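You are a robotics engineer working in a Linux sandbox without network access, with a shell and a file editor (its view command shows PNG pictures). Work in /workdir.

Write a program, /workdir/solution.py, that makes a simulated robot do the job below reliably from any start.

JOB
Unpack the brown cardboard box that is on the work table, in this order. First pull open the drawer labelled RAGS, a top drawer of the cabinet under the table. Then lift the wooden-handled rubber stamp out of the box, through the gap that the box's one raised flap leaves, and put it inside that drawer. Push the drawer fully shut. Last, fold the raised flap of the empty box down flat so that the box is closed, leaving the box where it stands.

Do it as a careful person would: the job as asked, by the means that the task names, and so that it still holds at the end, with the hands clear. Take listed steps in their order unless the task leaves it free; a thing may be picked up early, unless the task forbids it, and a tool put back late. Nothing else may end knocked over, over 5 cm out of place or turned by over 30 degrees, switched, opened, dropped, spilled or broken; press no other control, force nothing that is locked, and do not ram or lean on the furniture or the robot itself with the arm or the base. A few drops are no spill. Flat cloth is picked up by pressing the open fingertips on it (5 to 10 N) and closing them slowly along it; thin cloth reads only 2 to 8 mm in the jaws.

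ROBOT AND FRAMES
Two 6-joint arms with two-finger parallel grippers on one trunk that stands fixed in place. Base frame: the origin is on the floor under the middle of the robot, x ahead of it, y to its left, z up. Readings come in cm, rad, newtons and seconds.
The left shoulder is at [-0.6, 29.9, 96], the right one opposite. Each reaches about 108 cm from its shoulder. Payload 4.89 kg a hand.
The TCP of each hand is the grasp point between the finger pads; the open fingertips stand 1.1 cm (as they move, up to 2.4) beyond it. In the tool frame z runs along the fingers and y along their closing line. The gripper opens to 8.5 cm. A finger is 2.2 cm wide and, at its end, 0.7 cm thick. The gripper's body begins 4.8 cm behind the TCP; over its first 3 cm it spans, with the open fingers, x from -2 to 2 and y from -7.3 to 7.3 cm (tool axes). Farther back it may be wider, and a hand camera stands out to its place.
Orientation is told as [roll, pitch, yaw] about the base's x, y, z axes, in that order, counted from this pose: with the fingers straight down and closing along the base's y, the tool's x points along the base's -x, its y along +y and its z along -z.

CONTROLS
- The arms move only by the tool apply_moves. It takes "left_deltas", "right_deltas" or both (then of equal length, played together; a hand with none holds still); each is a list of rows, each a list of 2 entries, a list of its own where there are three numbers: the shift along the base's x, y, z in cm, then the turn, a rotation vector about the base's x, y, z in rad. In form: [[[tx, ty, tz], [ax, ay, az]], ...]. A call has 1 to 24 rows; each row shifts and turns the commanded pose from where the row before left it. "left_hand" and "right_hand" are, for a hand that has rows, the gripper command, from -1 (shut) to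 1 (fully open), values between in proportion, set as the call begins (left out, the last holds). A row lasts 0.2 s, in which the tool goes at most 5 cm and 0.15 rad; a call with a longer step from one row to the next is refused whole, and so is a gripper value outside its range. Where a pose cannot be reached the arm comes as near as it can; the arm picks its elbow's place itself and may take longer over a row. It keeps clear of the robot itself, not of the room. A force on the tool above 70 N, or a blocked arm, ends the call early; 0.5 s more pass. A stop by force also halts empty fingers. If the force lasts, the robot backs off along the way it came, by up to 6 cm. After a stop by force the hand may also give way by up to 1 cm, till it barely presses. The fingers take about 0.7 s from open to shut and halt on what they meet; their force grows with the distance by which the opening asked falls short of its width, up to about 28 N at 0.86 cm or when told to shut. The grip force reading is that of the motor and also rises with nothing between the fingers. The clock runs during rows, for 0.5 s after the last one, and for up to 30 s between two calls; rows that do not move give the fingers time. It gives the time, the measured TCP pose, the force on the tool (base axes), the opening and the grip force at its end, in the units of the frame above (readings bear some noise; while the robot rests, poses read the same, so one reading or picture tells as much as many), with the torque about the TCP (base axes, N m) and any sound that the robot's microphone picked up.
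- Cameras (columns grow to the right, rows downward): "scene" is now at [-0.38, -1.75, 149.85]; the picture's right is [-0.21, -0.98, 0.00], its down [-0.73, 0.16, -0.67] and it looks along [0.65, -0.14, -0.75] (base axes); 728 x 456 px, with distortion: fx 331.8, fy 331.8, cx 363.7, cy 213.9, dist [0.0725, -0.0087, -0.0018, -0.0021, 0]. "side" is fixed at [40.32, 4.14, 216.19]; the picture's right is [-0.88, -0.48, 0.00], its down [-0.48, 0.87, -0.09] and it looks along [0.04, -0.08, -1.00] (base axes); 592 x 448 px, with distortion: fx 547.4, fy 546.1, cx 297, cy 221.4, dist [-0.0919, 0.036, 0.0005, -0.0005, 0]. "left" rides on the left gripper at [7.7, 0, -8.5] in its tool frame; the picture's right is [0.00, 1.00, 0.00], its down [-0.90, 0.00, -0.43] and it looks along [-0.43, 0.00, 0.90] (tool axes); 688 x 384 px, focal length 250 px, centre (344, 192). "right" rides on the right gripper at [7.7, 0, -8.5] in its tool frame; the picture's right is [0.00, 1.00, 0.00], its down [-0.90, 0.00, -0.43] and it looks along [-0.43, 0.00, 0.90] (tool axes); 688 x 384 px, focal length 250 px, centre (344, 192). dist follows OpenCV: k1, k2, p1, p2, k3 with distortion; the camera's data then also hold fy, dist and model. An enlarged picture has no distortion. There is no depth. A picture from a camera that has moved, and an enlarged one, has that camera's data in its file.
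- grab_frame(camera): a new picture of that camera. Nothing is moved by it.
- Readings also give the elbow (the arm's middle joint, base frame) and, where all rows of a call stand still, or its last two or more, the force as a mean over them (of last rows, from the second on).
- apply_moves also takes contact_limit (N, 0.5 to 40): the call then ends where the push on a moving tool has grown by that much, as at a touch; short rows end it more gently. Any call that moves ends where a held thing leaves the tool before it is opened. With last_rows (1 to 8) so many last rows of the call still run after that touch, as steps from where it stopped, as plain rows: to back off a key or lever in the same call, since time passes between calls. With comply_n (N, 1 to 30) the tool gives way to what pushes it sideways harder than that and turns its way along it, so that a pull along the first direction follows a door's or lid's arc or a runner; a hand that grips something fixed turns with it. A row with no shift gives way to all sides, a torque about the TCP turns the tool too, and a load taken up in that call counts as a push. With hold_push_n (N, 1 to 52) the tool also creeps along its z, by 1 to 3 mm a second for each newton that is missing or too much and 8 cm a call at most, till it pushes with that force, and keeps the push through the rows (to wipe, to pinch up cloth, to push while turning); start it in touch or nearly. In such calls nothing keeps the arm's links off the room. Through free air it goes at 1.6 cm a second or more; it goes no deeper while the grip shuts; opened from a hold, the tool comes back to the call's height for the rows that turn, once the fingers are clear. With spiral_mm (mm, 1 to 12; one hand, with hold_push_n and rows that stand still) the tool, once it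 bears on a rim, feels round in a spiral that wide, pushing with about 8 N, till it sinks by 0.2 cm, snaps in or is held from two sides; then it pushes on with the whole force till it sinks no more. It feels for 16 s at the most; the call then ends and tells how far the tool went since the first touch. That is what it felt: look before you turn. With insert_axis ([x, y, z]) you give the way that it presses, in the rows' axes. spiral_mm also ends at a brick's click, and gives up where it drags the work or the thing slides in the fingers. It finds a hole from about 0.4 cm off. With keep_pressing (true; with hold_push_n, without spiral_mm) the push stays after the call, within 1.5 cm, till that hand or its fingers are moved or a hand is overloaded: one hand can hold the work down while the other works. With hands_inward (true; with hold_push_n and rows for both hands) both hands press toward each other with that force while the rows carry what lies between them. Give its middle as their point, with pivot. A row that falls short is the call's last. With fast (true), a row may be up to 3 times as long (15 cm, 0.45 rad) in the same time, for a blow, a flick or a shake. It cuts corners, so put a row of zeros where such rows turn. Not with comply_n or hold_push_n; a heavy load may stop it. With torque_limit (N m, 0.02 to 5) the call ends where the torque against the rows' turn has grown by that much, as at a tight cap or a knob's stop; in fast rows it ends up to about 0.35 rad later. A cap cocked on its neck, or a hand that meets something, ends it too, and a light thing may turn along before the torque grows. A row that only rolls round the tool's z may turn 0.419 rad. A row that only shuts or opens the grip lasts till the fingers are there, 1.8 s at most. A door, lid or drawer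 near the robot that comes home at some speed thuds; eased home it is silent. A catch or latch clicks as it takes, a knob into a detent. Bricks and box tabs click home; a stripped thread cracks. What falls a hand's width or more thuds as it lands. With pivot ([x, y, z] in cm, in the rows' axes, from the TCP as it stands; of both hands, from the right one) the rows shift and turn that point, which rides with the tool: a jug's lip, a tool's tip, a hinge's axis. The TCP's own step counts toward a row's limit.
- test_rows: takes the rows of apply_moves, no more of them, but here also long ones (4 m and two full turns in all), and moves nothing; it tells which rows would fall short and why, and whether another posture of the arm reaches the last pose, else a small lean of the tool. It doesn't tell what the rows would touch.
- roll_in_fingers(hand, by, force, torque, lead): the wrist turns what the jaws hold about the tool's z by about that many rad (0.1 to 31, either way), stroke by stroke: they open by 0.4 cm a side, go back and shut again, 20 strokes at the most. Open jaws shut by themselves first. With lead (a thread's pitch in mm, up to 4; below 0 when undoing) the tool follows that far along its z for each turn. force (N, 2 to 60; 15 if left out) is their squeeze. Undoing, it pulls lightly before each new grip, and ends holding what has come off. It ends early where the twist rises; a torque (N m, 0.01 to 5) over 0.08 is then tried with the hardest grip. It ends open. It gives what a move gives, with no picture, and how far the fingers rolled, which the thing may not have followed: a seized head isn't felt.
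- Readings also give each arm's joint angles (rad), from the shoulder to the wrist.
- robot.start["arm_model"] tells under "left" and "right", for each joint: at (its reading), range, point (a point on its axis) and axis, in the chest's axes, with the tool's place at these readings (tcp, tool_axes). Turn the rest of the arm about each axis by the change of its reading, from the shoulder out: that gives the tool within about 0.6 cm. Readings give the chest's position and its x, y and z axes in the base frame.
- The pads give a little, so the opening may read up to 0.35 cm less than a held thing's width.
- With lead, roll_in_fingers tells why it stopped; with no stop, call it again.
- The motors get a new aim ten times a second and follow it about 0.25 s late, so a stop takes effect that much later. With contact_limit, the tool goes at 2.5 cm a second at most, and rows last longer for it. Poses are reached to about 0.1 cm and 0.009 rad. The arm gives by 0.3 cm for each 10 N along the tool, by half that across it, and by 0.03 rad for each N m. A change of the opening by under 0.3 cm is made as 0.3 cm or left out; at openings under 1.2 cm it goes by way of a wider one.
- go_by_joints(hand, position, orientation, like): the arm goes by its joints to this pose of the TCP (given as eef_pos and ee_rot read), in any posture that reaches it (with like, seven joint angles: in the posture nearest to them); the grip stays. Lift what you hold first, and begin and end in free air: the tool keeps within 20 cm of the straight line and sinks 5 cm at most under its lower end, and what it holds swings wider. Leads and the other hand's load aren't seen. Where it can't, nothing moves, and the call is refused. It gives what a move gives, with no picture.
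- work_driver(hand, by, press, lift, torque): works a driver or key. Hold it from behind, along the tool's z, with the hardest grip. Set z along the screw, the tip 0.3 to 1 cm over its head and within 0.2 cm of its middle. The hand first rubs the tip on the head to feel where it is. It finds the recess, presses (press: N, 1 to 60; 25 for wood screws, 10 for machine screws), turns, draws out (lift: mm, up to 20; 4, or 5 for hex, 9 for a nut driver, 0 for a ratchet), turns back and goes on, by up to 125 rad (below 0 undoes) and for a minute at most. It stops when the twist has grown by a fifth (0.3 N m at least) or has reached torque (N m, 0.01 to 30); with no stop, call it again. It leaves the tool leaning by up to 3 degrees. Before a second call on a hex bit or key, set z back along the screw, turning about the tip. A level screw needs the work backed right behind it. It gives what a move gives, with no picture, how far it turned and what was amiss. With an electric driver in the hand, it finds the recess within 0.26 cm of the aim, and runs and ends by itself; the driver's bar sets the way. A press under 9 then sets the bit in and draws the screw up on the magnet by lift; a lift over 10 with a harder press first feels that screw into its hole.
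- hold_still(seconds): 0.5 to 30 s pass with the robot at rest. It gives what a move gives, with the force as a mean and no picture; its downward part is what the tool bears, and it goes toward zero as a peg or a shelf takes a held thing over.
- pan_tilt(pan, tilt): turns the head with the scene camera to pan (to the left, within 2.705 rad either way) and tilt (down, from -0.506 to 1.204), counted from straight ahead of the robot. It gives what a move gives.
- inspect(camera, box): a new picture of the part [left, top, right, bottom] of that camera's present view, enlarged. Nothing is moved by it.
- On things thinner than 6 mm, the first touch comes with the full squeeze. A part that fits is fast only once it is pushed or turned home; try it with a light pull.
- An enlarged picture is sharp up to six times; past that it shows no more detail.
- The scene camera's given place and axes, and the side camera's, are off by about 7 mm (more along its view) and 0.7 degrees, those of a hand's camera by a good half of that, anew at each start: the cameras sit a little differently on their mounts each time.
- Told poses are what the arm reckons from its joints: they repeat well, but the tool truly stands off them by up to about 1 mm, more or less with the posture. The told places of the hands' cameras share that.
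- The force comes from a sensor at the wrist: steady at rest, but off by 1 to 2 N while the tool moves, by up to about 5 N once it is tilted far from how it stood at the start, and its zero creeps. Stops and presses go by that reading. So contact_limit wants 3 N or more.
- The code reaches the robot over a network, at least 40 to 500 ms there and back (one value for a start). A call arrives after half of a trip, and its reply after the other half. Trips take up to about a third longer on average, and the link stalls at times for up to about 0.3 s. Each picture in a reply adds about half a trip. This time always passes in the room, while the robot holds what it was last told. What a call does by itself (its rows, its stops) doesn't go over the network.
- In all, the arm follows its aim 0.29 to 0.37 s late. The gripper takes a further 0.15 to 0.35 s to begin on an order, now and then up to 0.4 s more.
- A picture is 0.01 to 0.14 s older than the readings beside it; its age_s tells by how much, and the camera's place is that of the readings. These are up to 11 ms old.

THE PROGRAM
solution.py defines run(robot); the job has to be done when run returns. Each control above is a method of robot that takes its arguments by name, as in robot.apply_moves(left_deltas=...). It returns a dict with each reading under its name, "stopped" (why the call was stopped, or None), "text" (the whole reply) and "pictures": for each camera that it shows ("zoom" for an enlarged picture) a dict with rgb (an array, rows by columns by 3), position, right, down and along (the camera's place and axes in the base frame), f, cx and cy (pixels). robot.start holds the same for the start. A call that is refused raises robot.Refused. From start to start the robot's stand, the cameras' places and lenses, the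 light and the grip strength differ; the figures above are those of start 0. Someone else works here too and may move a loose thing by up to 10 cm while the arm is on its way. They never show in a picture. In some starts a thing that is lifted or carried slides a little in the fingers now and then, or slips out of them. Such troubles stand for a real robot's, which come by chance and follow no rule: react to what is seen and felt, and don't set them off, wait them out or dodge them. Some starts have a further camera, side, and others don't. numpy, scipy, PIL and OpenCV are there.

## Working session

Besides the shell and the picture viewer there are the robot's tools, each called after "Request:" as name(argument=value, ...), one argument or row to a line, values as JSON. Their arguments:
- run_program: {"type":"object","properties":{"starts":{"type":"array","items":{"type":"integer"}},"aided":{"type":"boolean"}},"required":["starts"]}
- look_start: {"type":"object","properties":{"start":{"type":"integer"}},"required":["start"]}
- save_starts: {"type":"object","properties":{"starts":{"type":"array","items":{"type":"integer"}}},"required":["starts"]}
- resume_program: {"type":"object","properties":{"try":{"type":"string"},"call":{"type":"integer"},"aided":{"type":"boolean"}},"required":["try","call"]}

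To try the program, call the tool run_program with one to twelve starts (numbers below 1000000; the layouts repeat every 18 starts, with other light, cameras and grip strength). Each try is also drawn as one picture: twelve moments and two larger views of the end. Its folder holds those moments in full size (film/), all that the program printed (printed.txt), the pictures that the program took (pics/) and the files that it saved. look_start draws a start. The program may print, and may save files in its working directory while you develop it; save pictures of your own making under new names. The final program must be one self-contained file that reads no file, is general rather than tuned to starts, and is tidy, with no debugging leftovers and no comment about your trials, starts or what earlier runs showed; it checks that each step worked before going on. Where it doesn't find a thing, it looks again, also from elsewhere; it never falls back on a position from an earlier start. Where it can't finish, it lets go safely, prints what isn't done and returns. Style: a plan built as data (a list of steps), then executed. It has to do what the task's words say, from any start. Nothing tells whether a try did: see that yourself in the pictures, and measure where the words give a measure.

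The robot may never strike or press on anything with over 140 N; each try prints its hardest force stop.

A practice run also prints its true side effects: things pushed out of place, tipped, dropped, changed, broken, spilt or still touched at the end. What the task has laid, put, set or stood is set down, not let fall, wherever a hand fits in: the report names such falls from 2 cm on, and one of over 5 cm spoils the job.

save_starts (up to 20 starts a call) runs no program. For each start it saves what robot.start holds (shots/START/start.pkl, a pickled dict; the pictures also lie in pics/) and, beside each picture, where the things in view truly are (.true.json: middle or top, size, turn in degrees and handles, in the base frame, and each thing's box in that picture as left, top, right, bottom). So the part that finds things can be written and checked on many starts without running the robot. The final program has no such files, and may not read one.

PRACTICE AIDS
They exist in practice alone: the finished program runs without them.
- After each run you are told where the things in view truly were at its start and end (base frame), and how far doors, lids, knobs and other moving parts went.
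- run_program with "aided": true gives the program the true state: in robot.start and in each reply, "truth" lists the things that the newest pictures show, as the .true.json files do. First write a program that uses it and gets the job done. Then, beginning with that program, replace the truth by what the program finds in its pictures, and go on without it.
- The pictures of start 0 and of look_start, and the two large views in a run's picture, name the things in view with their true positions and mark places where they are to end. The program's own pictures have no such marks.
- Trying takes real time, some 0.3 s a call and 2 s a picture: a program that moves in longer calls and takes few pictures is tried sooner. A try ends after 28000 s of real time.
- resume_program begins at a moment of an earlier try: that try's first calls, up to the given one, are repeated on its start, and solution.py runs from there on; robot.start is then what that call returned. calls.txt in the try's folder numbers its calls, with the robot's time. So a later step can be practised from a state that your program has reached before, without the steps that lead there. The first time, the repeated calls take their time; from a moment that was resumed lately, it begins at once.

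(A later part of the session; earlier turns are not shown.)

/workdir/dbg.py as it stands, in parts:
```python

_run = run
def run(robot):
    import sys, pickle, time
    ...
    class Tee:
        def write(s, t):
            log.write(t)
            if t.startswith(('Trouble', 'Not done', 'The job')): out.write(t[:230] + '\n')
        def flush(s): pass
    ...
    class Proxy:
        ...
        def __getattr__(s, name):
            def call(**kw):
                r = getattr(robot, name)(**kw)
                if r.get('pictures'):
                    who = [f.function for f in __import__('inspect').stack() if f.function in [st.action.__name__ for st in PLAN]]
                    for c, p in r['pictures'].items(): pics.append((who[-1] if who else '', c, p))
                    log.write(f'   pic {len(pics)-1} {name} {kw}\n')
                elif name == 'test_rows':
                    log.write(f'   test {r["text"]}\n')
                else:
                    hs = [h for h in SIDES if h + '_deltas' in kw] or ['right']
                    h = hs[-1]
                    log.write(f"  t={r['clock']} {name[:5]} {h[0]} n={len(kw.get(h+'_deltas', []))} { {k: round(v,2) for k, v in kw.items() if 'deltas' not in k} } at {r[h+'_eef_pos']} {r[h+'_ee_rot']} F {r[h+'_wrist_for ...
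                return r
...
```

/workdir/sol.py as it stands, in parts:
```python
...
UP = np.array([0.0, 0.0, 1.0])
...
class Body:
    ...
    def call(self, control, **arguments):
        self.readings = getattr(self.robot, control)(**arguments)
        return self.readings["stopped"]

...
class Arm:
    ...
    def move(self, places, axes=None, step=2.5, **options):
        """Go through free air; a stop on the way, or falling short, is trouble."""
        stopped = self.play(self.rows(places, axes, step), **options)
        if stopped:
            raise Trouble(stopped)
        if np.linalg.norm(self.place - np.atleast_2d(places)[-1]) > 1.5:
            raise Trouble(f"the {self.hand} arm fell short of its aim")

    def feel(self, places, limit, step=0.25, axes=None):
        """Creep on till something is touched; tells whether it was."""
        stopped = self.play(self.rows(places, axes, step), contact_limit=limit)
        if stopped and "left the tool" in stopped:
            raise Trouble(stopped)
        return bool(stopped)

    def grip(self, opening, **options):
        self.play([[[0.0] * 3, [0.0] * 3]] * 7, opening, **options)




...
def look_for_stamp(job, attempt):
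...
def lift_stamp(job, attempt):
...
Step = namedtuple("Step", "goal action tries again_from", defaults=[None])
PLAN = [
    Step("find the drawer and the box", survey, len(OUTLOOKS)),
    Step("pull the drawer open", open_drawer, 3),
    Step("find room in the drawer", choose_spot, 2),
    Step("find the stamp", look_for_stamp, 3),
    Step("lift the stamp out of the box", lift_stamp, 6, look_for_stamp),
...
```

View /workdir/runs/013_start0/film.png

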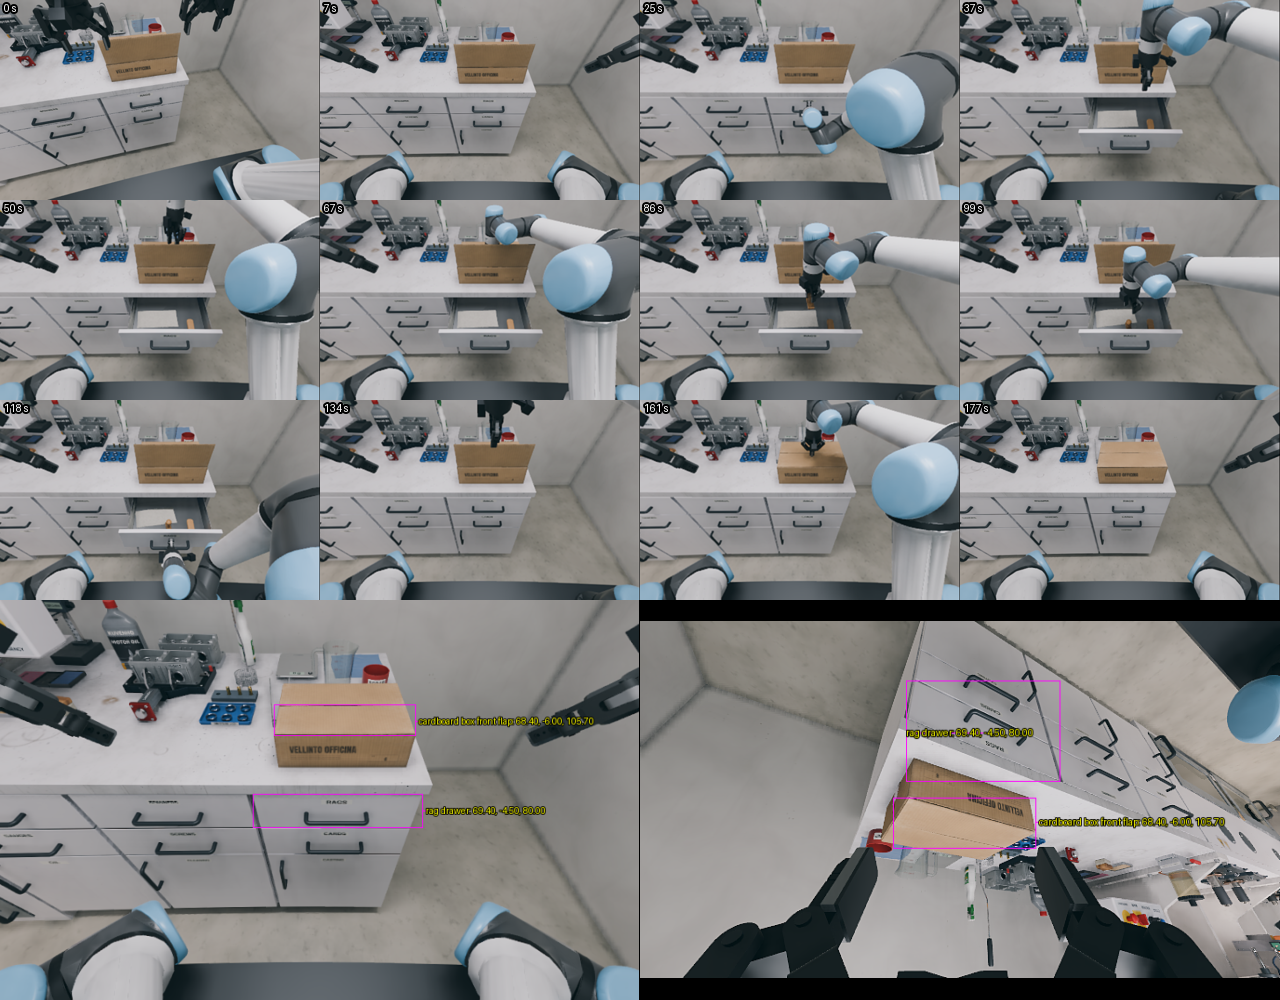

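Request:
run_program(
  starts=[23,24,25,26,27,28,29,30,31,32,33,34],
)

```text
start 23: the program ran to its end; ended at 173 s after 79 calls; force stops 0; side effects: none; picture: runs/014_start23/film.png
truly, at the start (base frame, cm): rag drawer middle [64.4, -4.5, 80.0], slid to 0.0 (shut 0.0, open 40.0); rubber stamp middle [64.0, -6.0, 98.5], turned 0.0 degrees; cardboard box front flap middle [56.1, -6.0, 112.2], turned to 6.0 degrees (shut -90.0, open 60.0); cardboard box right flap middle [70.0, -17.6, 105.2], turned to -90.0 degrees (shut -90.0, open 60.0); cardboard box left flap middle [70.0, 5.6, 105.2], turned to -90.0 degrees (shut -90.0, open 60.0)
truly, at the end (base frame, cm): rag drawer middle [64.4, -4.5, 80.0], slid to 0.0 (shut 0.0, open 40.0); rubber stamp middle [60.1, -5.2, 79.8], turned 10.0 degrees; cardboard box front flap middle [63.4, -6.0, 105.7], turned to -90.0 degrees (shut -90.0, open 60.0)
truly, parts that move: rag drawer slides from 0 (shut) to 400 (open) mm: 0 at the start, 0 to 218.4 on the way, 0 at the end; cardboard box front flap turns from -90 (shut) to 60 (open) degrees: 6 at the start, -90 to 6 on the way, -90 at the end; cardboard box right flap turns from -90 (shut) to 60 (open) degrees: -90 at the start, -90 to -90 on the way, -90 at the end; cardboard box left flap turns from -90 (shut) to 60 (open) degrees: -90 at the start, -90 to -90 on the way, -90 at the end; cardboard box back flap turns from -90 (shut) to 60 (open) degrees: -90 at the start, -90 to -90 on the way, -90 at the end; card drawer slides from 0 (shut) to 400 (open) mm: 0 at the start, 0 to 0 on the way, 0 at the end
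The job is done.

start 24: the program ran to its end; ended at 165 s after 77 calls; force stops 0; side effects: none; picture: runs/014_start24/film.png
truly, at the start (base frame, cm): rag drawer middle [74.4, -4.5, 80.0], slid to 0.0 (shut 0.0, open 40.0); rubber stamp middle [74.0, -6.0, 98.5], turned 0.0 degrees; cardboard box front flap middle [66.1, -6.0, 112.2], turned to 6.0 degrees (shut -90.0, open 60.0)
truly, at the end (base frame, cm): rag drawer middle [74.4, -4.5, 80.0], slid to 0.0 (shut 0.0, open 40.0); rubber stamp middle [70.2, -5.8, 79.8], turned 6.0 degrees; cardboard box front flap middle [73.4, -6.0, 105.7], turned to -90.0 degrees (shut -90.0, open 60.0)
truly, parts that move: rag drawer slides from 0 (shut) to 400 (open) mm: 0 at the start, 0 to 218.8 on the way, 0 at the end; cardboard box front flap turns from -90 (shut) to 60 (open) degrees: 6 at the start, -90 to 6 on the way, -90 at the end; cardboard box left flap turns from -90 (shut) to 60 (open) degrees: -90 at the start, -90 to -90 on the way, -90 at the end; cardboard box right flap turns from -90 (shut) to 60 (open) degrees: -90 at the start, -90 to -90 on the way, -90 at the end; cardboard box back flap turns from -90 (shut) to 60 (open) degrees: -90 at the start, -90 to -90 on the way, -90 at the end; card drawer slides from 0 (shut) to 400 (open) mm: 0 at the start, 0 to 0 on the way, 0 at the end
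The job is done.

start 25: the program ran to its end; ended at 158 s after 78 calls; force stops 0; side effects: none; picture: runs/014_start25/film.png
truly, at the start (base frame, cm): rag drawer middle [74.4, 5.5, 80.0], slid to 0.0 (shut 0.0, open 40.0); rubber stamp middle [74.0, 4.0, 98.5], turned 0.0 degrees; cardboard box front flap middle [66.1, 4.0, 112.2], turned to 6.0 degrees (shut -90.0, open 60.0)
truly, at the end (base frame, cm): rag drawer middle [74.4, 5.5, 80.0], slid to 0.0 (shut 0.0, open 40.0); rubber stamp middle [70.1, 3.9, 79.6], turned 0.0 degrees; cardboard box front flap middle [73.4, 4.0, 105.7], turned to -90.0 degrees (shut -90.0, open 60.0)
truly, parts that move: rag drawer slides from 0 (shut) to 400 (open) mm: 0 at the start, 0 to 219.7 on the way, 0 at the end; cardboard box front flap turns from -90 (shut) to 60 (open) degrees: 6 at the start, -90 to 6 on the way, -90 at the end; cardboard box left flap turns from -90 (shut) to 60 (open) degrees: -90 at the start, -90 to -90 on the way, -90 at the end; cardboard box right flap turns from -90 (shut) to 60 (open) degrees: -90 at the start, -90 to -90 on the way, -90 at the end; cardboard box back flap turns from -90 (shut) to 60 (open) degrees: -90 at the start, -90 to -90 on the way, -90 at the end; card drawer slides from 0 (shut) to 400 (open) mm: 0 at the start, 0 to 0 on the way, 0 at the end
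The job is done.

start 26: the program ran to its end; ended at 192 s after 94 calls; force stops 0; side effects: none; picture: runs/014_start26/film.png
truly, at the start (base frame, cm): rag drawer middle [69.4, -4.5, 80.0], slid to 0.0 (shut 0.0, open 40.0); rubber stamp middle [69.0, -6.0, 98.5], turned 0.0 degrees; cardboard box front flap middle [61.1, -6.0, 112.2], turned to 6.0 degrees (shut -90.0, open 60.0)
truly, at the end (base frame, cm): rag drawer middle [69.4, -4.5, 80.0], slid to 0.0 (shut 0.0, open 40.0); rubber stamp middle [65.1, -4.7, 79.8], turned 12.0 degrees; cardboard box front flap middle [68.3, -6.0, 105.7], turned to -90.0 degrees (shut -90.0, open 60.0)
truly, parts that move: rag drawer slides from 0 (shut) to 400 (open) mm: 0 at the start, 0 to 220.1 on the way, 0 at the end; cardboard box front flap turns from -90 (shut) to 60 (open) degrees: 6 at the start, -90 to 6 on the way, -90 at the end; cardboard box left flap turns from -90 (shut) to 60 (open) degrees: -90 at the start, -90 to -90 on the way, -90 at the end; cardboard box right flap turns from -90 (shut) to 60 (open) degrees: -90 at the start, -90 to -90 on the way, -90 at the end; cardboard box back flap turns from -90 (shut) to 60 (open) degrees: -90 at the start, -90 to -90 on the way, -90 at the end; card drawer slides from 0 (shut) to 400 (open) mm: 0 at the start, 0 to 0 on the way, 0 at the end
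Trouble trying to lift the stamp out of the box: stopped in row 14 (right hand): the held thing left the tool; the commanded pose is now the measured one
The job is done.

start 27: the program ran to its end; ended at 183 s after 77 calls; force stops 0; side effects: none; picture: runs/014_start27/film.png
truly, at the start (base frame, cm): rag drawer middle [64.4, -4.5, 80.0], slid to 0.0 (shut 0.0, open 40.0); rubber stamp middle [64.0, -6.0, 98.5], turned 0.0 degrees; cardboard box front flap middle [56.1, -6.0, 112.2], turned to 6.0 degrees (shut -90.0, open 60.0); cardboard box left flap middle [70.0, 5.6, 105.2], turned to -90.0 degrees (shut -90.0, open 60.0)
truly, at the end (base frame, cm): rag drawer middle [64.4, -4.5, 80.0], slid to 0.0 (shut 0.0, open 40.0); rubber stamp middle [60.1, -5.4, 79.8], turned 10.0 degrees; cardboard box front flap middle [63.4, -6.0, 105.7], turned to -90.0 degrees (shut -90.0, open 60.0)
truly, parts that move: rag drawer slides from 0 (shut) to 400 (open) mm: 0 at the start, 0 to 219.2 on the way, 0 at the end; cardboard box front flap turns from -90 (shut) to 60 (open) degrees: 6 at the start, -90 to 6 on the way, -90 at the end; cardboard box left flap turns from -90 (shut) to 60 (open) degrees: -90 at the start, -90 to -90 on the way, -90 at the end; cardboard box right flap turns from -90 (shut) to 60 (open) degrees: -90 at the start, -90 to -90 on the way, -90 at the end; cardboard box back flap turns from -90 (shut) to 60 (open) degrees: -90 at the start, -90 to -90 on the way, -90 at the end; card drawer slides from 0 (shut) to 400 (open) mm: 0 at the start, 0 to 0 on the way, 0 at the end
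The job is done.

start 28: the program ran to its end; ended at 186 s after 77 calls; force stops 0; side effects: none; picture: runs/014_start28/film.png
truly, at the start (base frame, cm): rag drawer middle [74.4, -4.5, 80.0], slid to 0.0 (shut 0.0, open 40.0); rubber stamp middle [74.0, -6.0, 98.5], turned 0.0 degrees; cardboard box front flap middle [66.1, -6.0, 112.2], turned to 6.0 degrees (shut -90.0, open 60.0)
truly, at the end (base frame, cm): rag drawer middle [74.4, -4.5, 80.0], slid to 0.0 (shut 0.0, open 40.0); rubber stamp middle [70.0, -4.8, 79.6], turned 7.0 degrees; cardboard box front flap middle [73.4, -6.0, 105.7], turned to -90.0 degrees (shut -90.0, open 60.0)
truly, parts that move: rag drawer slides from 0 (shut) to 400 (open) mm: 0 at the start, 0 to 219.1 on the way, 0 at the end; cardboard box front flap turns from -90 (shut) to 60 (open) degrees: 6 at the start, -90 to 6 on the way, -90 at the end; cardboard box left flap turns from -90 (shut) to 60 (open) degrees: -90 at the start, -90 to -90 on the way, -90 at the end; cardboard box right flap turns from -90 (shut) to 60 (open) degrees: -90 at the start, -90 to -90 on the way, -90 at the end; cardboard box back flap turns from -90 (shut) to 60 (open) degrees: -90 at the start, -90 to -90 on the way, -90 at the end; card drawer slides from 0 (shut) to 400 (open) mm: 0 at the start, 0 to 0 on the way, 0 at the end
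The job is done.

start 29: the program ran to its end; ended at 176 s after 77 calls; force stops 0; side effects: none; picture: runs/014_start29/film.png
truly, at the start (base frame, cm): rag drawer middle [74.4, 5.5, 80.0], slid to 0.0 (shut 0.0, open 40.0); rubber stamp middle [74.0, 4.0, 98.5], turned 0.0 degrees; cardboard box front flap middle [66.1, 4.0, 112.2], turned to 6.0 degrees (shut -90.0, open 60.0)
truly, at the end (base frame, cm): rag drawer middle [74.4, 5.5, 80.0], slid to 0.0 (shut 0.0, open 40.0); rubber stamp middle [70.4, 3.5, 79.6], turned 1.0 degrees; cardboard box front flap middle [73.4, 4.0, 105.7], turned to -90.0 degrees (shut -90.0, open 60.0)
truly, parts that move: rag drawer slides from 0 (shut) to 400 (open) mm: 0 at the start, 0 to 218.6 on the way, 0 at the end; cardboard box front flap turns from -90 (shut) to 60 (open) degrees: 6 at the start, -90 to 6 on the way, -90 at the end; cardboard box left flap turns from -90 (shut) to 60 (open) degrees: -90 at the start, -90 to -90 on the way, -90 at the end; cardboard box right flap turns from -90 (shut) to 60 (open) degrees: -90 at the start, -90 to -90 on the way, -90 at the end; cardboard box back flap turns from -90 (shut) to 60 (open) degrees: -90 at the start, -90 to -90 on the way, -90 at the end; card drawer slides from 0 (shut) to 400 (open) mm: 0 at the start, 0 to 0 on the way, 0 at the end
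The job is done.

start 30: the program ran to its end; ended at 190 s after 77 calls; force stops 0; side effects: none; picture: runs/014_start30/film.png
truly, at the start (base frame, cm): rag drawer middle [69.4, -4.5, 80.0], slid to 0.0 (shut 0.0, open 40.0); rubber stamp middle [69.0, -6.0, 98.5], turned 0.0 degrees; cardboard box front flap middle [61.1, -6.0, 112.2], turned to 6.0 degrees (shut -90.0, open 60.0)
truly, at the end (base frame, cm): rag drawer middle [69.4, -4.5, 80.0], slid to 0.0 (shut 0.0, open 40.0); rubber stamp middle [65.4, -4.5, 79.6], turned 8.0 degrees; cardboard box front flap middle [68.4, -6.0, 105.7], turned to -90.0 degrees (shut -90.0, open 60.0)
truly, parts that move: rag drawer slides from 0 (shut) to 400 (open) mm: 0 at the start, 0 to 219 on the way, 0 at the end; cardboard box front flap turns from -90 (shut) to 60 (open) degrees: 6 at the start, -90 to 6 on the way, -90 at the end; cardboard box left flap turns from -90 (shut) to 60 (open) degrees: -90 at the start, -90 to -90 on the way, -90 at the end; cardboard box right flap turns from -90 (shut) to 60 (open) degrees: -90 at the start, -90 to -90 on the way, -90 at the end; cardboard box back flap turns from -90 (shut) to 60 (open) degrees: -90 at the start, -90 to -90 on the way, -90 at the end; card drawer slides from 0 (shut) to 400 (open) mm: 0 at the start, 0 to 0 on the way, 0 at the end
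The job is done.

start 31: the program ran to its end; ended at 221 s after 91 calls; force stops 0; side effects: none; picture: runs/014_start31/film.png
truly, at the start (base frame, cm): rag drawer middle [64.4, -4.5, 80.0], slid to 0.0 (shut 0.0, open 40.0); rubber stamp middle [64.0, -6.0, 98.5], turned 0.0 degrees; cardboard box front flap middle [56.1, -6.0, 112.2], turned to 6.0 degrees (shut -90.0, open 60.0); cardboard box left flap middle [70.0, 5.6, 105.2], turned to -90.0 degrees (shut -90.0, open 60.0); cardboard box right flap middle [70.0, -17.6, 105.2], turned to -90.0 degrees (shut -90.0, open 60.0)
truly, at the end (base frame, cm): rag drawer middle [64.4, -4.5, 80.0], slid to 0.0 (shut 0.0, open 40.0); rubber stamp middle [60.0, -4.0, 79.7], turned 14.0 degrees; cardboard box front flap middle [63.4, -6.0, 105.7], turned to -90.0 degrees (shut -90.0, open 60.0)
truly, parts that move: rag drawer slides from 0 (shut) to 400 (open) mm: 0 at the start, 0 to 218.7 on the way, 0 at the end; cardboard box front flap turns from -90 (shut) to 60 (open) degrees: 6 at the start, -90 to 6 on the way, -90 at the end; cardboard box left flap turns from -90 (shut) to 60 (open) degrees: -90 at the start, -90 to -90 on the way, -90 at the end; cardboard box right flap turns from -90 (shut) to 60 (open) degrees: -90 at the start, -90 to -90 on the way, -90 at the end; cardboard box back flap turns from -90 (shut) to 60 (open) degrees: -90 at the start, -90 to -90 on the way, -90 at the end; card drawer slides from 0 (shut) to 400 (open) mm: 0 at the start, 0 to 0 on the way, 0 at the end
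Trouble trying to lift the stamp out of the box: stopped in row 8 (right hand): the held thing left the tool; the commanded pose is now the measured one
The job is done.

start 32: the program ran to its end; ended at 161 s after 77 calls; force stops 0; side effects: none; picture: runs/014_start32/film.png
truly, at the start (base frame, cm): rag drawer middle [74.4, -4.5, 80.0], slid to 0.0 (shut 0.0, open 40.0); rubber stamp middle [74.0, -6.0, 98.5], turned 0.0 degrees; cardboard box front flap middle [66.1, -6.0, 112.2], turned to 6.0 degrees (shut -90.0, open 60.0)
truly, at the end (base frame, cm): rag drawer middle [74.4, -4.5, 80.0], slid to 0.0 (shut 0.0, open 40.0); rubber stamp middle [69.6, -5.3, 79.7], turned 7.0 degrees; cardboard box front flap middle [73.4, -6.0, 105.7], turned to -90.0 degrees (shut -90.0, open 60.0)
truly, parts that move: rag drawer slides from 0 (shut) to 400 (open) mm: 0 at the start, 0 to 219.3 on the way, 0 at the end; cardboard box front flap turns from -90 (shut) to 60 (open) degrees: 6 at the start, -90 to 6 on the way, -90 at the end; cardboard box left flap turns from -90 (shut) to 60 (open) degrees: -90 at the start, -90 to -90 on the way, -90 at the end; cardboard box right flap turns from -90 (shut) to 60 (open) degrees: -90 at the start, -90 to -90 on the way, -90 at the end; cardboard box back flap turns from -90 (shut) to 60 (open) degrees: -90 at the start, -90 to -90 on the way, -90 at the end; card drawer slides from 0 (shut) to 400 (open) mm: 0 at the start, 0 to 0 on the way, 0 at the end
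The job is done.

start 33: the program ran to its end; ended at 194 s after 77 calls; force stops 0; side effects: none; picture: runs/014_start33/film.png
truly, at the start (base frame, cm): rag drawer middle [74.4, 5.5, 80.0], slid to 0.0 (shut 0.0, open 40.0); rubber stamp middle [74.0, 4.0, 98.5], turned 0.0 degrees; cardboard box front flap middle [66.1, 4.0, 112.2], turned to 6.0 degrees (shut -90.0, open 60.0)
truly, at the end (base frame, cm): rag drawer middle [74.4, 5.5, 80.0], slid to 0.0 (shut 0.0, open 40.0); rubber stamp middle [70.4, 3.6, 79.6], turned -7.0 degrees; cardboard box front flap middle [73.4, 4.0, 105.7], turned to -90.0 degrees (shut -90.0, open 60.0)
truly, parts that move: rag drawer slides from 0 (shut) to 400 (open) mm: 0 at the start, 0 to 219 on the way, 0 at the end; cardboard box front flap turns from -90 (shut) to 60 (open) degrees: 6 at the start, -90 to 6 on the way, -90 at the end; cardboard box left flap turns from -90 (shut) to 60 (open) degrees: -90 at the start, -90 to -90 on the way, -90 at the end; cardboard box right flap turns from -90 (shut) to 60 (open) degrees: -90 at the start, -90 to -90 on the way, -90 at the end; cardboard box back flap turns from -90 (shut) to 60 (open) degrees: -90 at the start, -90 to -90 on the way, -90 at the end; card drawer slides from 0 (shut) to 400 (open) mm: 0 at the start, 0 to 0 on the way, 0 at the end
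The job is done.

start 34: the program ran to its end; ended at 159 s after 78 calls; force stops 0; side effects: none; picture: runs/014_start34/film.png
truly, at the start (base frame, cm): rag drawer middle [74.4, -4.5, 80.0], slid to 0.0 (shut 0.0, open 40.0); rubber stamp middle [74.0, -6.0, 98.5], turned 0.0 degrees; cardboard box front flap middle [66.1, -6.0, 112.2], turned to 6.0 degrees (shut -90.0, open 60.0)
truly, at the end (base frame, cm): rag drawer middle [74.4, -4.5, 80.0], slid to 0.0 (shut 0.0, open 40.0); rubber stamp middle [70.4, -5.1, 79.6], turned 7.0 degrees; cardboard box front flap middle [73.4, -6.0, 105.7], turned to -90.0 degrees (shut -90.0, open 60.0)
truly, parts that move: rag drawer slides from 0 (shut) to 400 (open) mm: 0 at the start, 0 to 219.1 on the way, 0 at the end; cardboard box front flap turns from -90 (shut) to 60 (open) degrees: 6 at the start, -90 to 6 on the way, -90 at the end; cardboard box left flap turns from -90 (shut) to 60 (open) degrees: -90 at the start, -90 to -90 on the way, -90 at the end; cardboard box right flap turns from -90 (shut) to 60 (open) degrees: -90 at the start, -90 to -90 on the way, -90 at the end; cardboard box back flap turns from -90 (shut) to 60 (open) degrees: -90 at the start, -90 to -90 on the way, -90 at the end; card drawer slides from 0 (shut) to 400 (open) mm: 0 at the start, 0 to 0 on the way, 0 at the end
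The job is done.
```

```bash
cd /workdir; for s in 26 31; do echo == $s; grep -A12 "^grip" runs/014_start$s/log.txt | grep -v "pic " | cut -c1-170 | sed 's/ apply / /; s/_hand//; s/contact_limit/cl/' | head -32; done; for d in runs/014*; do grep -h "stamp \[\|^placed\|^grip" $d/log.txt | sed 's/.*stamp/stamp/' | tr '\n' ' ' | sed 's/  */ /g' | cut -c1-260; echo; done
```

```text
== 26
grip [ 68.98  -5.88 100.54] [ 0.  0. -1.] 2.09 (4.7, 3.16) 0.09620764041129348
  t=52.9 r n=2 {'right': 0.1} at [68.49, -6.13, 109.02] [0.005, 0.002, 2.094] F [0.3, -0.8, -0.1] op 4.71 
  t=54.8 r n=6 {} at [68.97, -5.92, 104.5] [0.0, 0.005, 2.096] F [0.4, -0.9, -0.2] op 4.71 
  t=57.4 r n=10 {'cl': 3.5} at [68.98, -5.93, 100.44] [0.0, 0.005, 2.096] F [0.2, -0.9, 0.0] op 4.71 
  t=59.9 r n=7 {'right': -1.0} at [68.98, -5.93, 100.46] [0.0, 0.005, 2.096] F [-0.1, -0.9, 0.3] op 3.08 
  t=62.3 r n=9 {'cl': 8} at [68.99, -5.83, 104.56] [0.0, 0.005, 2.096] F [0.0, -0.7, -0.4] op 3.08 
  t=64.4 r n=7 {'cl': 8} at [68.45, -6.09, 107.64] [-0.003, -0.002, 2.096] F [1.1, 0.1, -1.1] op 3.08 
  t=68.0 r n=14 {'cl': 8} at [68.46, -6.07, 114.26] [-0.005, -0.002, 2.096] F [0.0, -0.9, -0.6] op 0.0 stopped in row 14 (right hand): the held thing lef
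Trouble trying to lift the stamp out of the box: stopped in row 14 (right hand): the held thing left the tool; the commanded pose is now the measured one
  t=70.1 r n=6 {} at [67.47, -6.15, 128.47] [-0.302, 0.168, 2.072] F [0.2, 0.4, -0.5] op 0.0 
  t=71.7 r n=5 {} at [63.45, -12.06, 128.57] [-0.352, 0.0, 1.571] F [0.6, 1.3, -0.2] op 0.0 
  t=73.5 r n=5 {} at [68.4, -2.02, 128.57] [-0.351, 0.003, 1.573] F [0.2, -0.1, 0.2] op 0.0 
--
grip [ 68.74  -6.01 100.76] [ 0.  0. -1.] 2.09 (4.7, 3.16) 0.25337162829407767
  t=88.1 r n=2 {'right': 0.1} at [68.5, -6.06, 109.14] [0.002, -0.002, 2.096] F [0.0, -0.1, -0.2] op 4.67 
  t=89.9 r n=6 {} at [68.73, -6.05, 104.74] [-0.004, 0.003, 2.097] F [0.3, -0.6, -0.3] op 4.67 
  t=92.6 r n=10 {'cl': 3.5} at [68.8, -6.05, 100.78] [-0.005, 0.003, 2.097] F [0.4, -0.2, 0.2] op 4.67 
  t=95.0 r n=7 {'right': -1.0} at [68.8, -6.03, 100.79] [-0.002, 0.008, 2.096] F [0.7, -0.2, 0.8] op 3.08 
  t=97.3 r n=8 {'cl': 8} at [68.67, -6.05, 104.74] [0.0, 0.01, 2.096] F [0.8, -0.2, -0.7] op 3.08 
  t=99.4 r n=7 {'cl': 8} at [68.57, -6.14, 107.92] [0.0, -0.001, 2.096] F [0.2, -0.3, -0.9] op 3.08 
  t=102.7 r n=13 {'cl': 8} at [68.54, -6.09, 114.42] [0.0, -0.001, 2.096] F [1.1, -0.4, -0.9] op 3.08 
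  t=104.5 r n=6 {} at [67.48, -6.14, 128.57] [-0.306, 0.169, 2.071] F [0.4, 0.2, -0.4] op 3.08 
  t=107.0 r n=9 {} at [45.29, -4.53, 128.49] [-0.309, 0.171, 2.063] F [0.4, 1.1, -0.2] op 3.08 
  t=109.8 r n=11 {} at [43.3, -4.61, 103.47] [0.003, 0.002, 2.222] F [0.5, -0.3, 0.0] op 3.08 
  t=112.1 r n=8 {} at [43.34, -4.69, 85.99] [0.002, 0.002, 2.222] F [0.3, -0.1, -0.5] op 3.08 
  t=116.2 r n=24 {'cl': 3.5} at [43.34, -4.68, 82.17] [0.002, 0.002, 2.222] F [-0.3, -1.0, 1.9] op 3.08 stopped in row 17 (right hand): the force on the 
== 31
grip [ 64.03  -5.93 100.85] [ 0.    0.14 -0.99] 2.09 (4.7, 3.16) -0.004420464598590357
  t=65.3 r n=2 {'right': 0.1} at [63.57, -6.25, 109.47] [0.002, 0.004, 2.094] F [-0.3, -0.5, 0.8] op 4.73 
  t=67.5 r n=6 {} at [64.11, -6.53, 104.83] [-0.07, -0.126, 2.1] F [-0.5, 0.2, 0.3] op 4.73 
  t=70.7 r n=11 {'cl': 3.5} at [63.94, -6.01, 100.85] [-0.07, -0.124, 2.1] F [0.2, 0.3, 0.0] op 4.73 
  t=73.7 r n=7 {'right': -1.0} at [63.94, -6.0, 100.85] [-0.07, -0.124, 2.1] F [-0.3, 0.4, 0.7] op 3.04 
  t=76.1 r n=8 {'cl': 8} at [64.04, -6.46, 104.88] [-0.072, -0.124, 2.1] F [0.0, 0.5, -0.3] op 0.0 stopped in row 8 (right hand): the held thing left the
Trouble trying to lift the stamp out of the box: stopped in row 8 (right hand): the held thing left the tool; the commanded pose is now the measured one
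  t=79.1 r n=10 {} at [63.0, -6.45, 128.86] [-0.303, 0.173, 2.069] F [-0.7, 0.3, -0.6] op 0.0 
  t=81.2 r n=5 {} at [58.57, -12.27, 128.85] [-0.351, -0.004, 1.573] F [0.5, 0.1, -0.3] op 0.0 
  t=83.9 r n=5 {} at [63.53, -2.27, 128.86] [-0.347, 0.001, 1.564] F [-0.9, 0.1, 0.3] op 0.0 
box [ 56.89  -6.34 106.25  -0.    17.91  26.16  12.15  -0.12] 0.46
--
grip [ 64.28  -6.39 101.01] [ 0.07 -0.12 -0.99] 2.09 (4.7, 3.16) 0.06845065238802306
  t=100.3 r n=2 {'right': 0.1} at [63.59, -6.21, 109.69] [-0.002, 0.0, 2.089] F [-0.6, 0.4, 0.7] op 4.67 
  t=102.5 r n=6 {} at [64.08, -5.94, 104.96] [0.0, 0.14, 2.094] F [-0.9, 0.5, 0.1] op 4.67 
  t=105.6 r n=10 {'cl': 3.5} at [64.21, -6.36, 100.95] [0.0, 0.138, 2.094] F [-0.2, -0.2, 0.2] op 4.67 
  t=108.6 r n=7 {'right': -1.0} at [64.22, -6.36, 101.0] [0.0, 0.138, 2.094] F [0.1, 0.5, 0.9] op 3.08 
  t=111.4 r n=9 {'cl': 8} at [64.08, -5.92, 104.91] [0.0, 0.138, 2.094] F [-0.1, 0.6, 0.0] op 3.08 
  t=114.0 r n=8 {'cl': 8} at [63.61, -6.22, 108.38] [-0.002, 0.004, 2.095] F [0.5, 0.4, -0.4] op 3.08 
  t=117.6 r n=13 {'cl': 8} at [63.61, -6.22, 114.84] [-0.002, 0.004, 2.095] F [-0.5, 0.8, -0.6] op 3.08 
  t=119.8 r n=6 {} at [62.53, -6.26, 128.93] [-0.302, 0.171, 2.068] F [-0.2, 0.0, -0.4] op 3.08 
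  t=122.6 r n=9 {} at [40.45, -4.7, 128.8] [-0.306, 0.171, 2.068] F [0.1, 0.2, -0.1] op 3.08 
  t=125.9 r n=11 {} at [38.43, -4.66, 103.51] [-0.005, 0.005, 2.223] F [0.1, 0.2, 0.3] op 3.08 
  t=128.5 r n=8 {} at [38.46, -4.74, 85.95] [-0.005, 0.005, 2.223] F [-0.3, 0.7, -0.5] op 3.08 
  t=132.7 r n=24 {'cl': 3.5} at [38.51, -4.72, 82.48] [-0.005, 0.005, 2.223] F [-0.7, -0.3, 1.6] op 3.08 stopped in row 17 (right hand): the force on the
stamp [ 63.94 -5.84 100.44 3.11] upright 0.44 grip [ 63.94 -5.84 100.64] [ 0. 0. -1.] 2.09 (4.7, 3.16) 0.15382465910208154 placed [38.23 -5.08 81.4 3.35] upright 0.43 

stamp [ 74.03 -5.98 100.84 3.2 ] upright 0.44 grip [ 74.03 -6.01 101.04] [ 0. 0.14 -0.99] 2.09 (4.7, 3.16) 0.13742693159749564 placed [48.39 -5.74 81.37 3.24] upright 0.4 

stamp [7.3900e+01 4.1500e+00 1.0043e+02 7.0000e-02] upright 0.41 grip [ 73.9 4.15 100.63] [ 0. 0. -1.] -2.22 (4.7, 3.16) 0.13680876989156765 placed [47.94 3.96 81.17 0. ] upright 0.53 

stamp [ 68.98 -5.88 100.34 3.13] upright 0.45 grip [ 68.98 -5.88 100.54] [ 0. 0. -1.] 2.09 (4.7, 3.16) 0.09620764041129348 stamp [ 68.74 -6.01 100.56 3.35] upright 0.47 grip [ 68.74 -6.01 100.76] [ 0. 0. -1.] 2.09 (4.7, 3.16) 0.25337162829407767 placed [43.08 

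stamp [ 64.06 -5.92 100.26 3.1 ] upright 0.43 grip [ 64.06 -5.92 100.46] [ 0. 0. -1.] 2.09 (4.7, 3.16) -0.002961813700961713 placed [38.25 -5.42 81.48 3.37] upright 0.42 

stamp [ 73.87 -5.92 100.4 3.11] upright 0.45 grip [ 73.87 -5.92 100.6 ] [ 0. 0. -1.] 2.09 (4.7, 3.16) 0.14001289068870904 placed [48.04 -4.82 81.88 3.24] upright 0.46 

stamp [7.4110e+01 3.9600e+00 1.0073e+02 4.0000e-02] upright 0.42 grip [ 74.11 3.96 100.93] [ 0. 0. -1.] -2.22 (4.7, 3.16) 0.036818736901102156 placed [4.873e+01 3.480e+00 8.140e+01 2.000e-02] upright 0.52 

stamp [ 69.03 -5.78 100.48 3.09] upright 0.43 grip [ 69.03 -5.78 100.68] [ 0. 0. -1.] 2.09 (4.7, 3.16) -0.0645042961015374 placed [43.63 -4.3 81.19 3.3 ] upright 0.45 

stamp [ 64.03 -5.9 100.65 3.17] upright 0.42 grip [ 64.03 -5.93 100.85] [ 0. 0.14 -0.99] 2.09 (4.7, 3.16) -0.004420464598590357 stamp [ 64.29 -6.41 100.81 3.34] upright 0.44 grip [ 64.28 -6.39 101.01] [ 0.07 -0.12 -0.99] 2.09 (4.7, 3.16) 0.06845065238802306 pl

stamp [ 73.9 -5.99 100.66 3.16] upright 0.43 grip [ 73.9 -6.02 100.86] [ 0. 0.14 -0.99] 2.09 (4.7, 3.16) 0.22058968185114303 placed [47.54 -5.29 81.48 3.29] upright 0.44 

stamp [7.4010e+01 4.0400e+00 1.0066e+02 8.0000e-02] upright 0.44 grip [ 74.01 4.04 100.86] [ 0. 0. -1.] -2.09 (4.7, 3.16) 0.010008352137088394 placed [ 4.855e+01 3.590e+00 8.131e+01 -7.000e-02] upright 0.5 

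stamp [ 74.12 -6.16 100.89 3.22] upright 0.42 grip [ 74.12 -6.16 101.09] [ 0. 0. -1.] 2.09 (4.2, 3.16) 0.11706392748991057 placed [48.6 -5.15 81.35 3.26] upright 0.47 
```

```bash
cd /workdir && grep -h "^test" runs/*/log.txt runs/*/printed.txt 2>/dev/null | cut -c1-420 | sort -u | awk 'NR%7==1' | head -6
python3 - <<'E'
p='/workdir/dbg.py';s=open(p).read()
s=s.replace("""                if r.get('pictures'):
""","""                for t in r.get('truth') or []:
                    if t['name'] in ('rubber stamp', 'cardboard box front flap') and r.get('pictures'):
                        if TRUTH.get(t['name']) != t: log.write('   TRUE ' + t['name'][-5:] + str({k: t[k] for k in ('centre', 'yaw', 'tilt', 'handles', 'pivot') if k in t}) + '\\n')
                        TRUTH[t['name']] = {k: v for k, v in t.items()}
                if r.get('pictures'):
""").replace("_run = run","_run = run\nTRUTH = {}").replace("if t.startswith(('Trouble', 'Not done', 'The job'))","if t.startswith(('Trouble', 'Not done', 'The job', '#'))")
s=s.replace("pics.append((who[-1] if who else '', c, p))","pics.append((who[-1] if who else '', c, p, dict(TRUTH)))")
s=s.replace("if TRUTH.get(t['name']) != t:","if TRUTH.get(t['name'], {}).get('centre') != t['centre']:")
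open(p,'w').write(s)
E
cat > stage1.py <<'E'


def drops(job, attempt):
    rng = np.random.default_rng(int(abs(job.box.x * 1e4)))
    for k in range(7):
        lift_stamp(job, 0)
        up = rng.uniform(2, 9)
        job.arm.move(job.box.gap_middle + up * UP)
        job.arm.grip(4.0)
        job.body.call("hold_still", seconds=1)
        try:
            look_for_stamp(job, 0)
            est = f"{job.stamp.rest} {np.round(job.stamp.knob - job.box.gap_middle, 1)[:2]} yaw {job.stamp.yaw:.2f}"
        except Trouble as t:
            est = str(t)
        t = TRUTH['rubber stamp']
        print(f"# from {up + 5:.0f}: true knob {np.round(t['handles'][0] - job.box.gap_middle, 1)} yaw {t['yaw']} tilt {t.get('tilt')} | {est}")
        if 'show' in est: return
PLAN[:] = [PLAN[0], PLAN[3], Step("drop", drops, 1)]
E
cat sol.py stage1.py dbg.py > solution.py
```

```text
test right None right hand would fall short: row 7, 8 (row 7: joint 6 at its end (1 is at the shoulder); short by 0.2 cm and 0.227 rad; another posture of the arm reaches the last pose)
```

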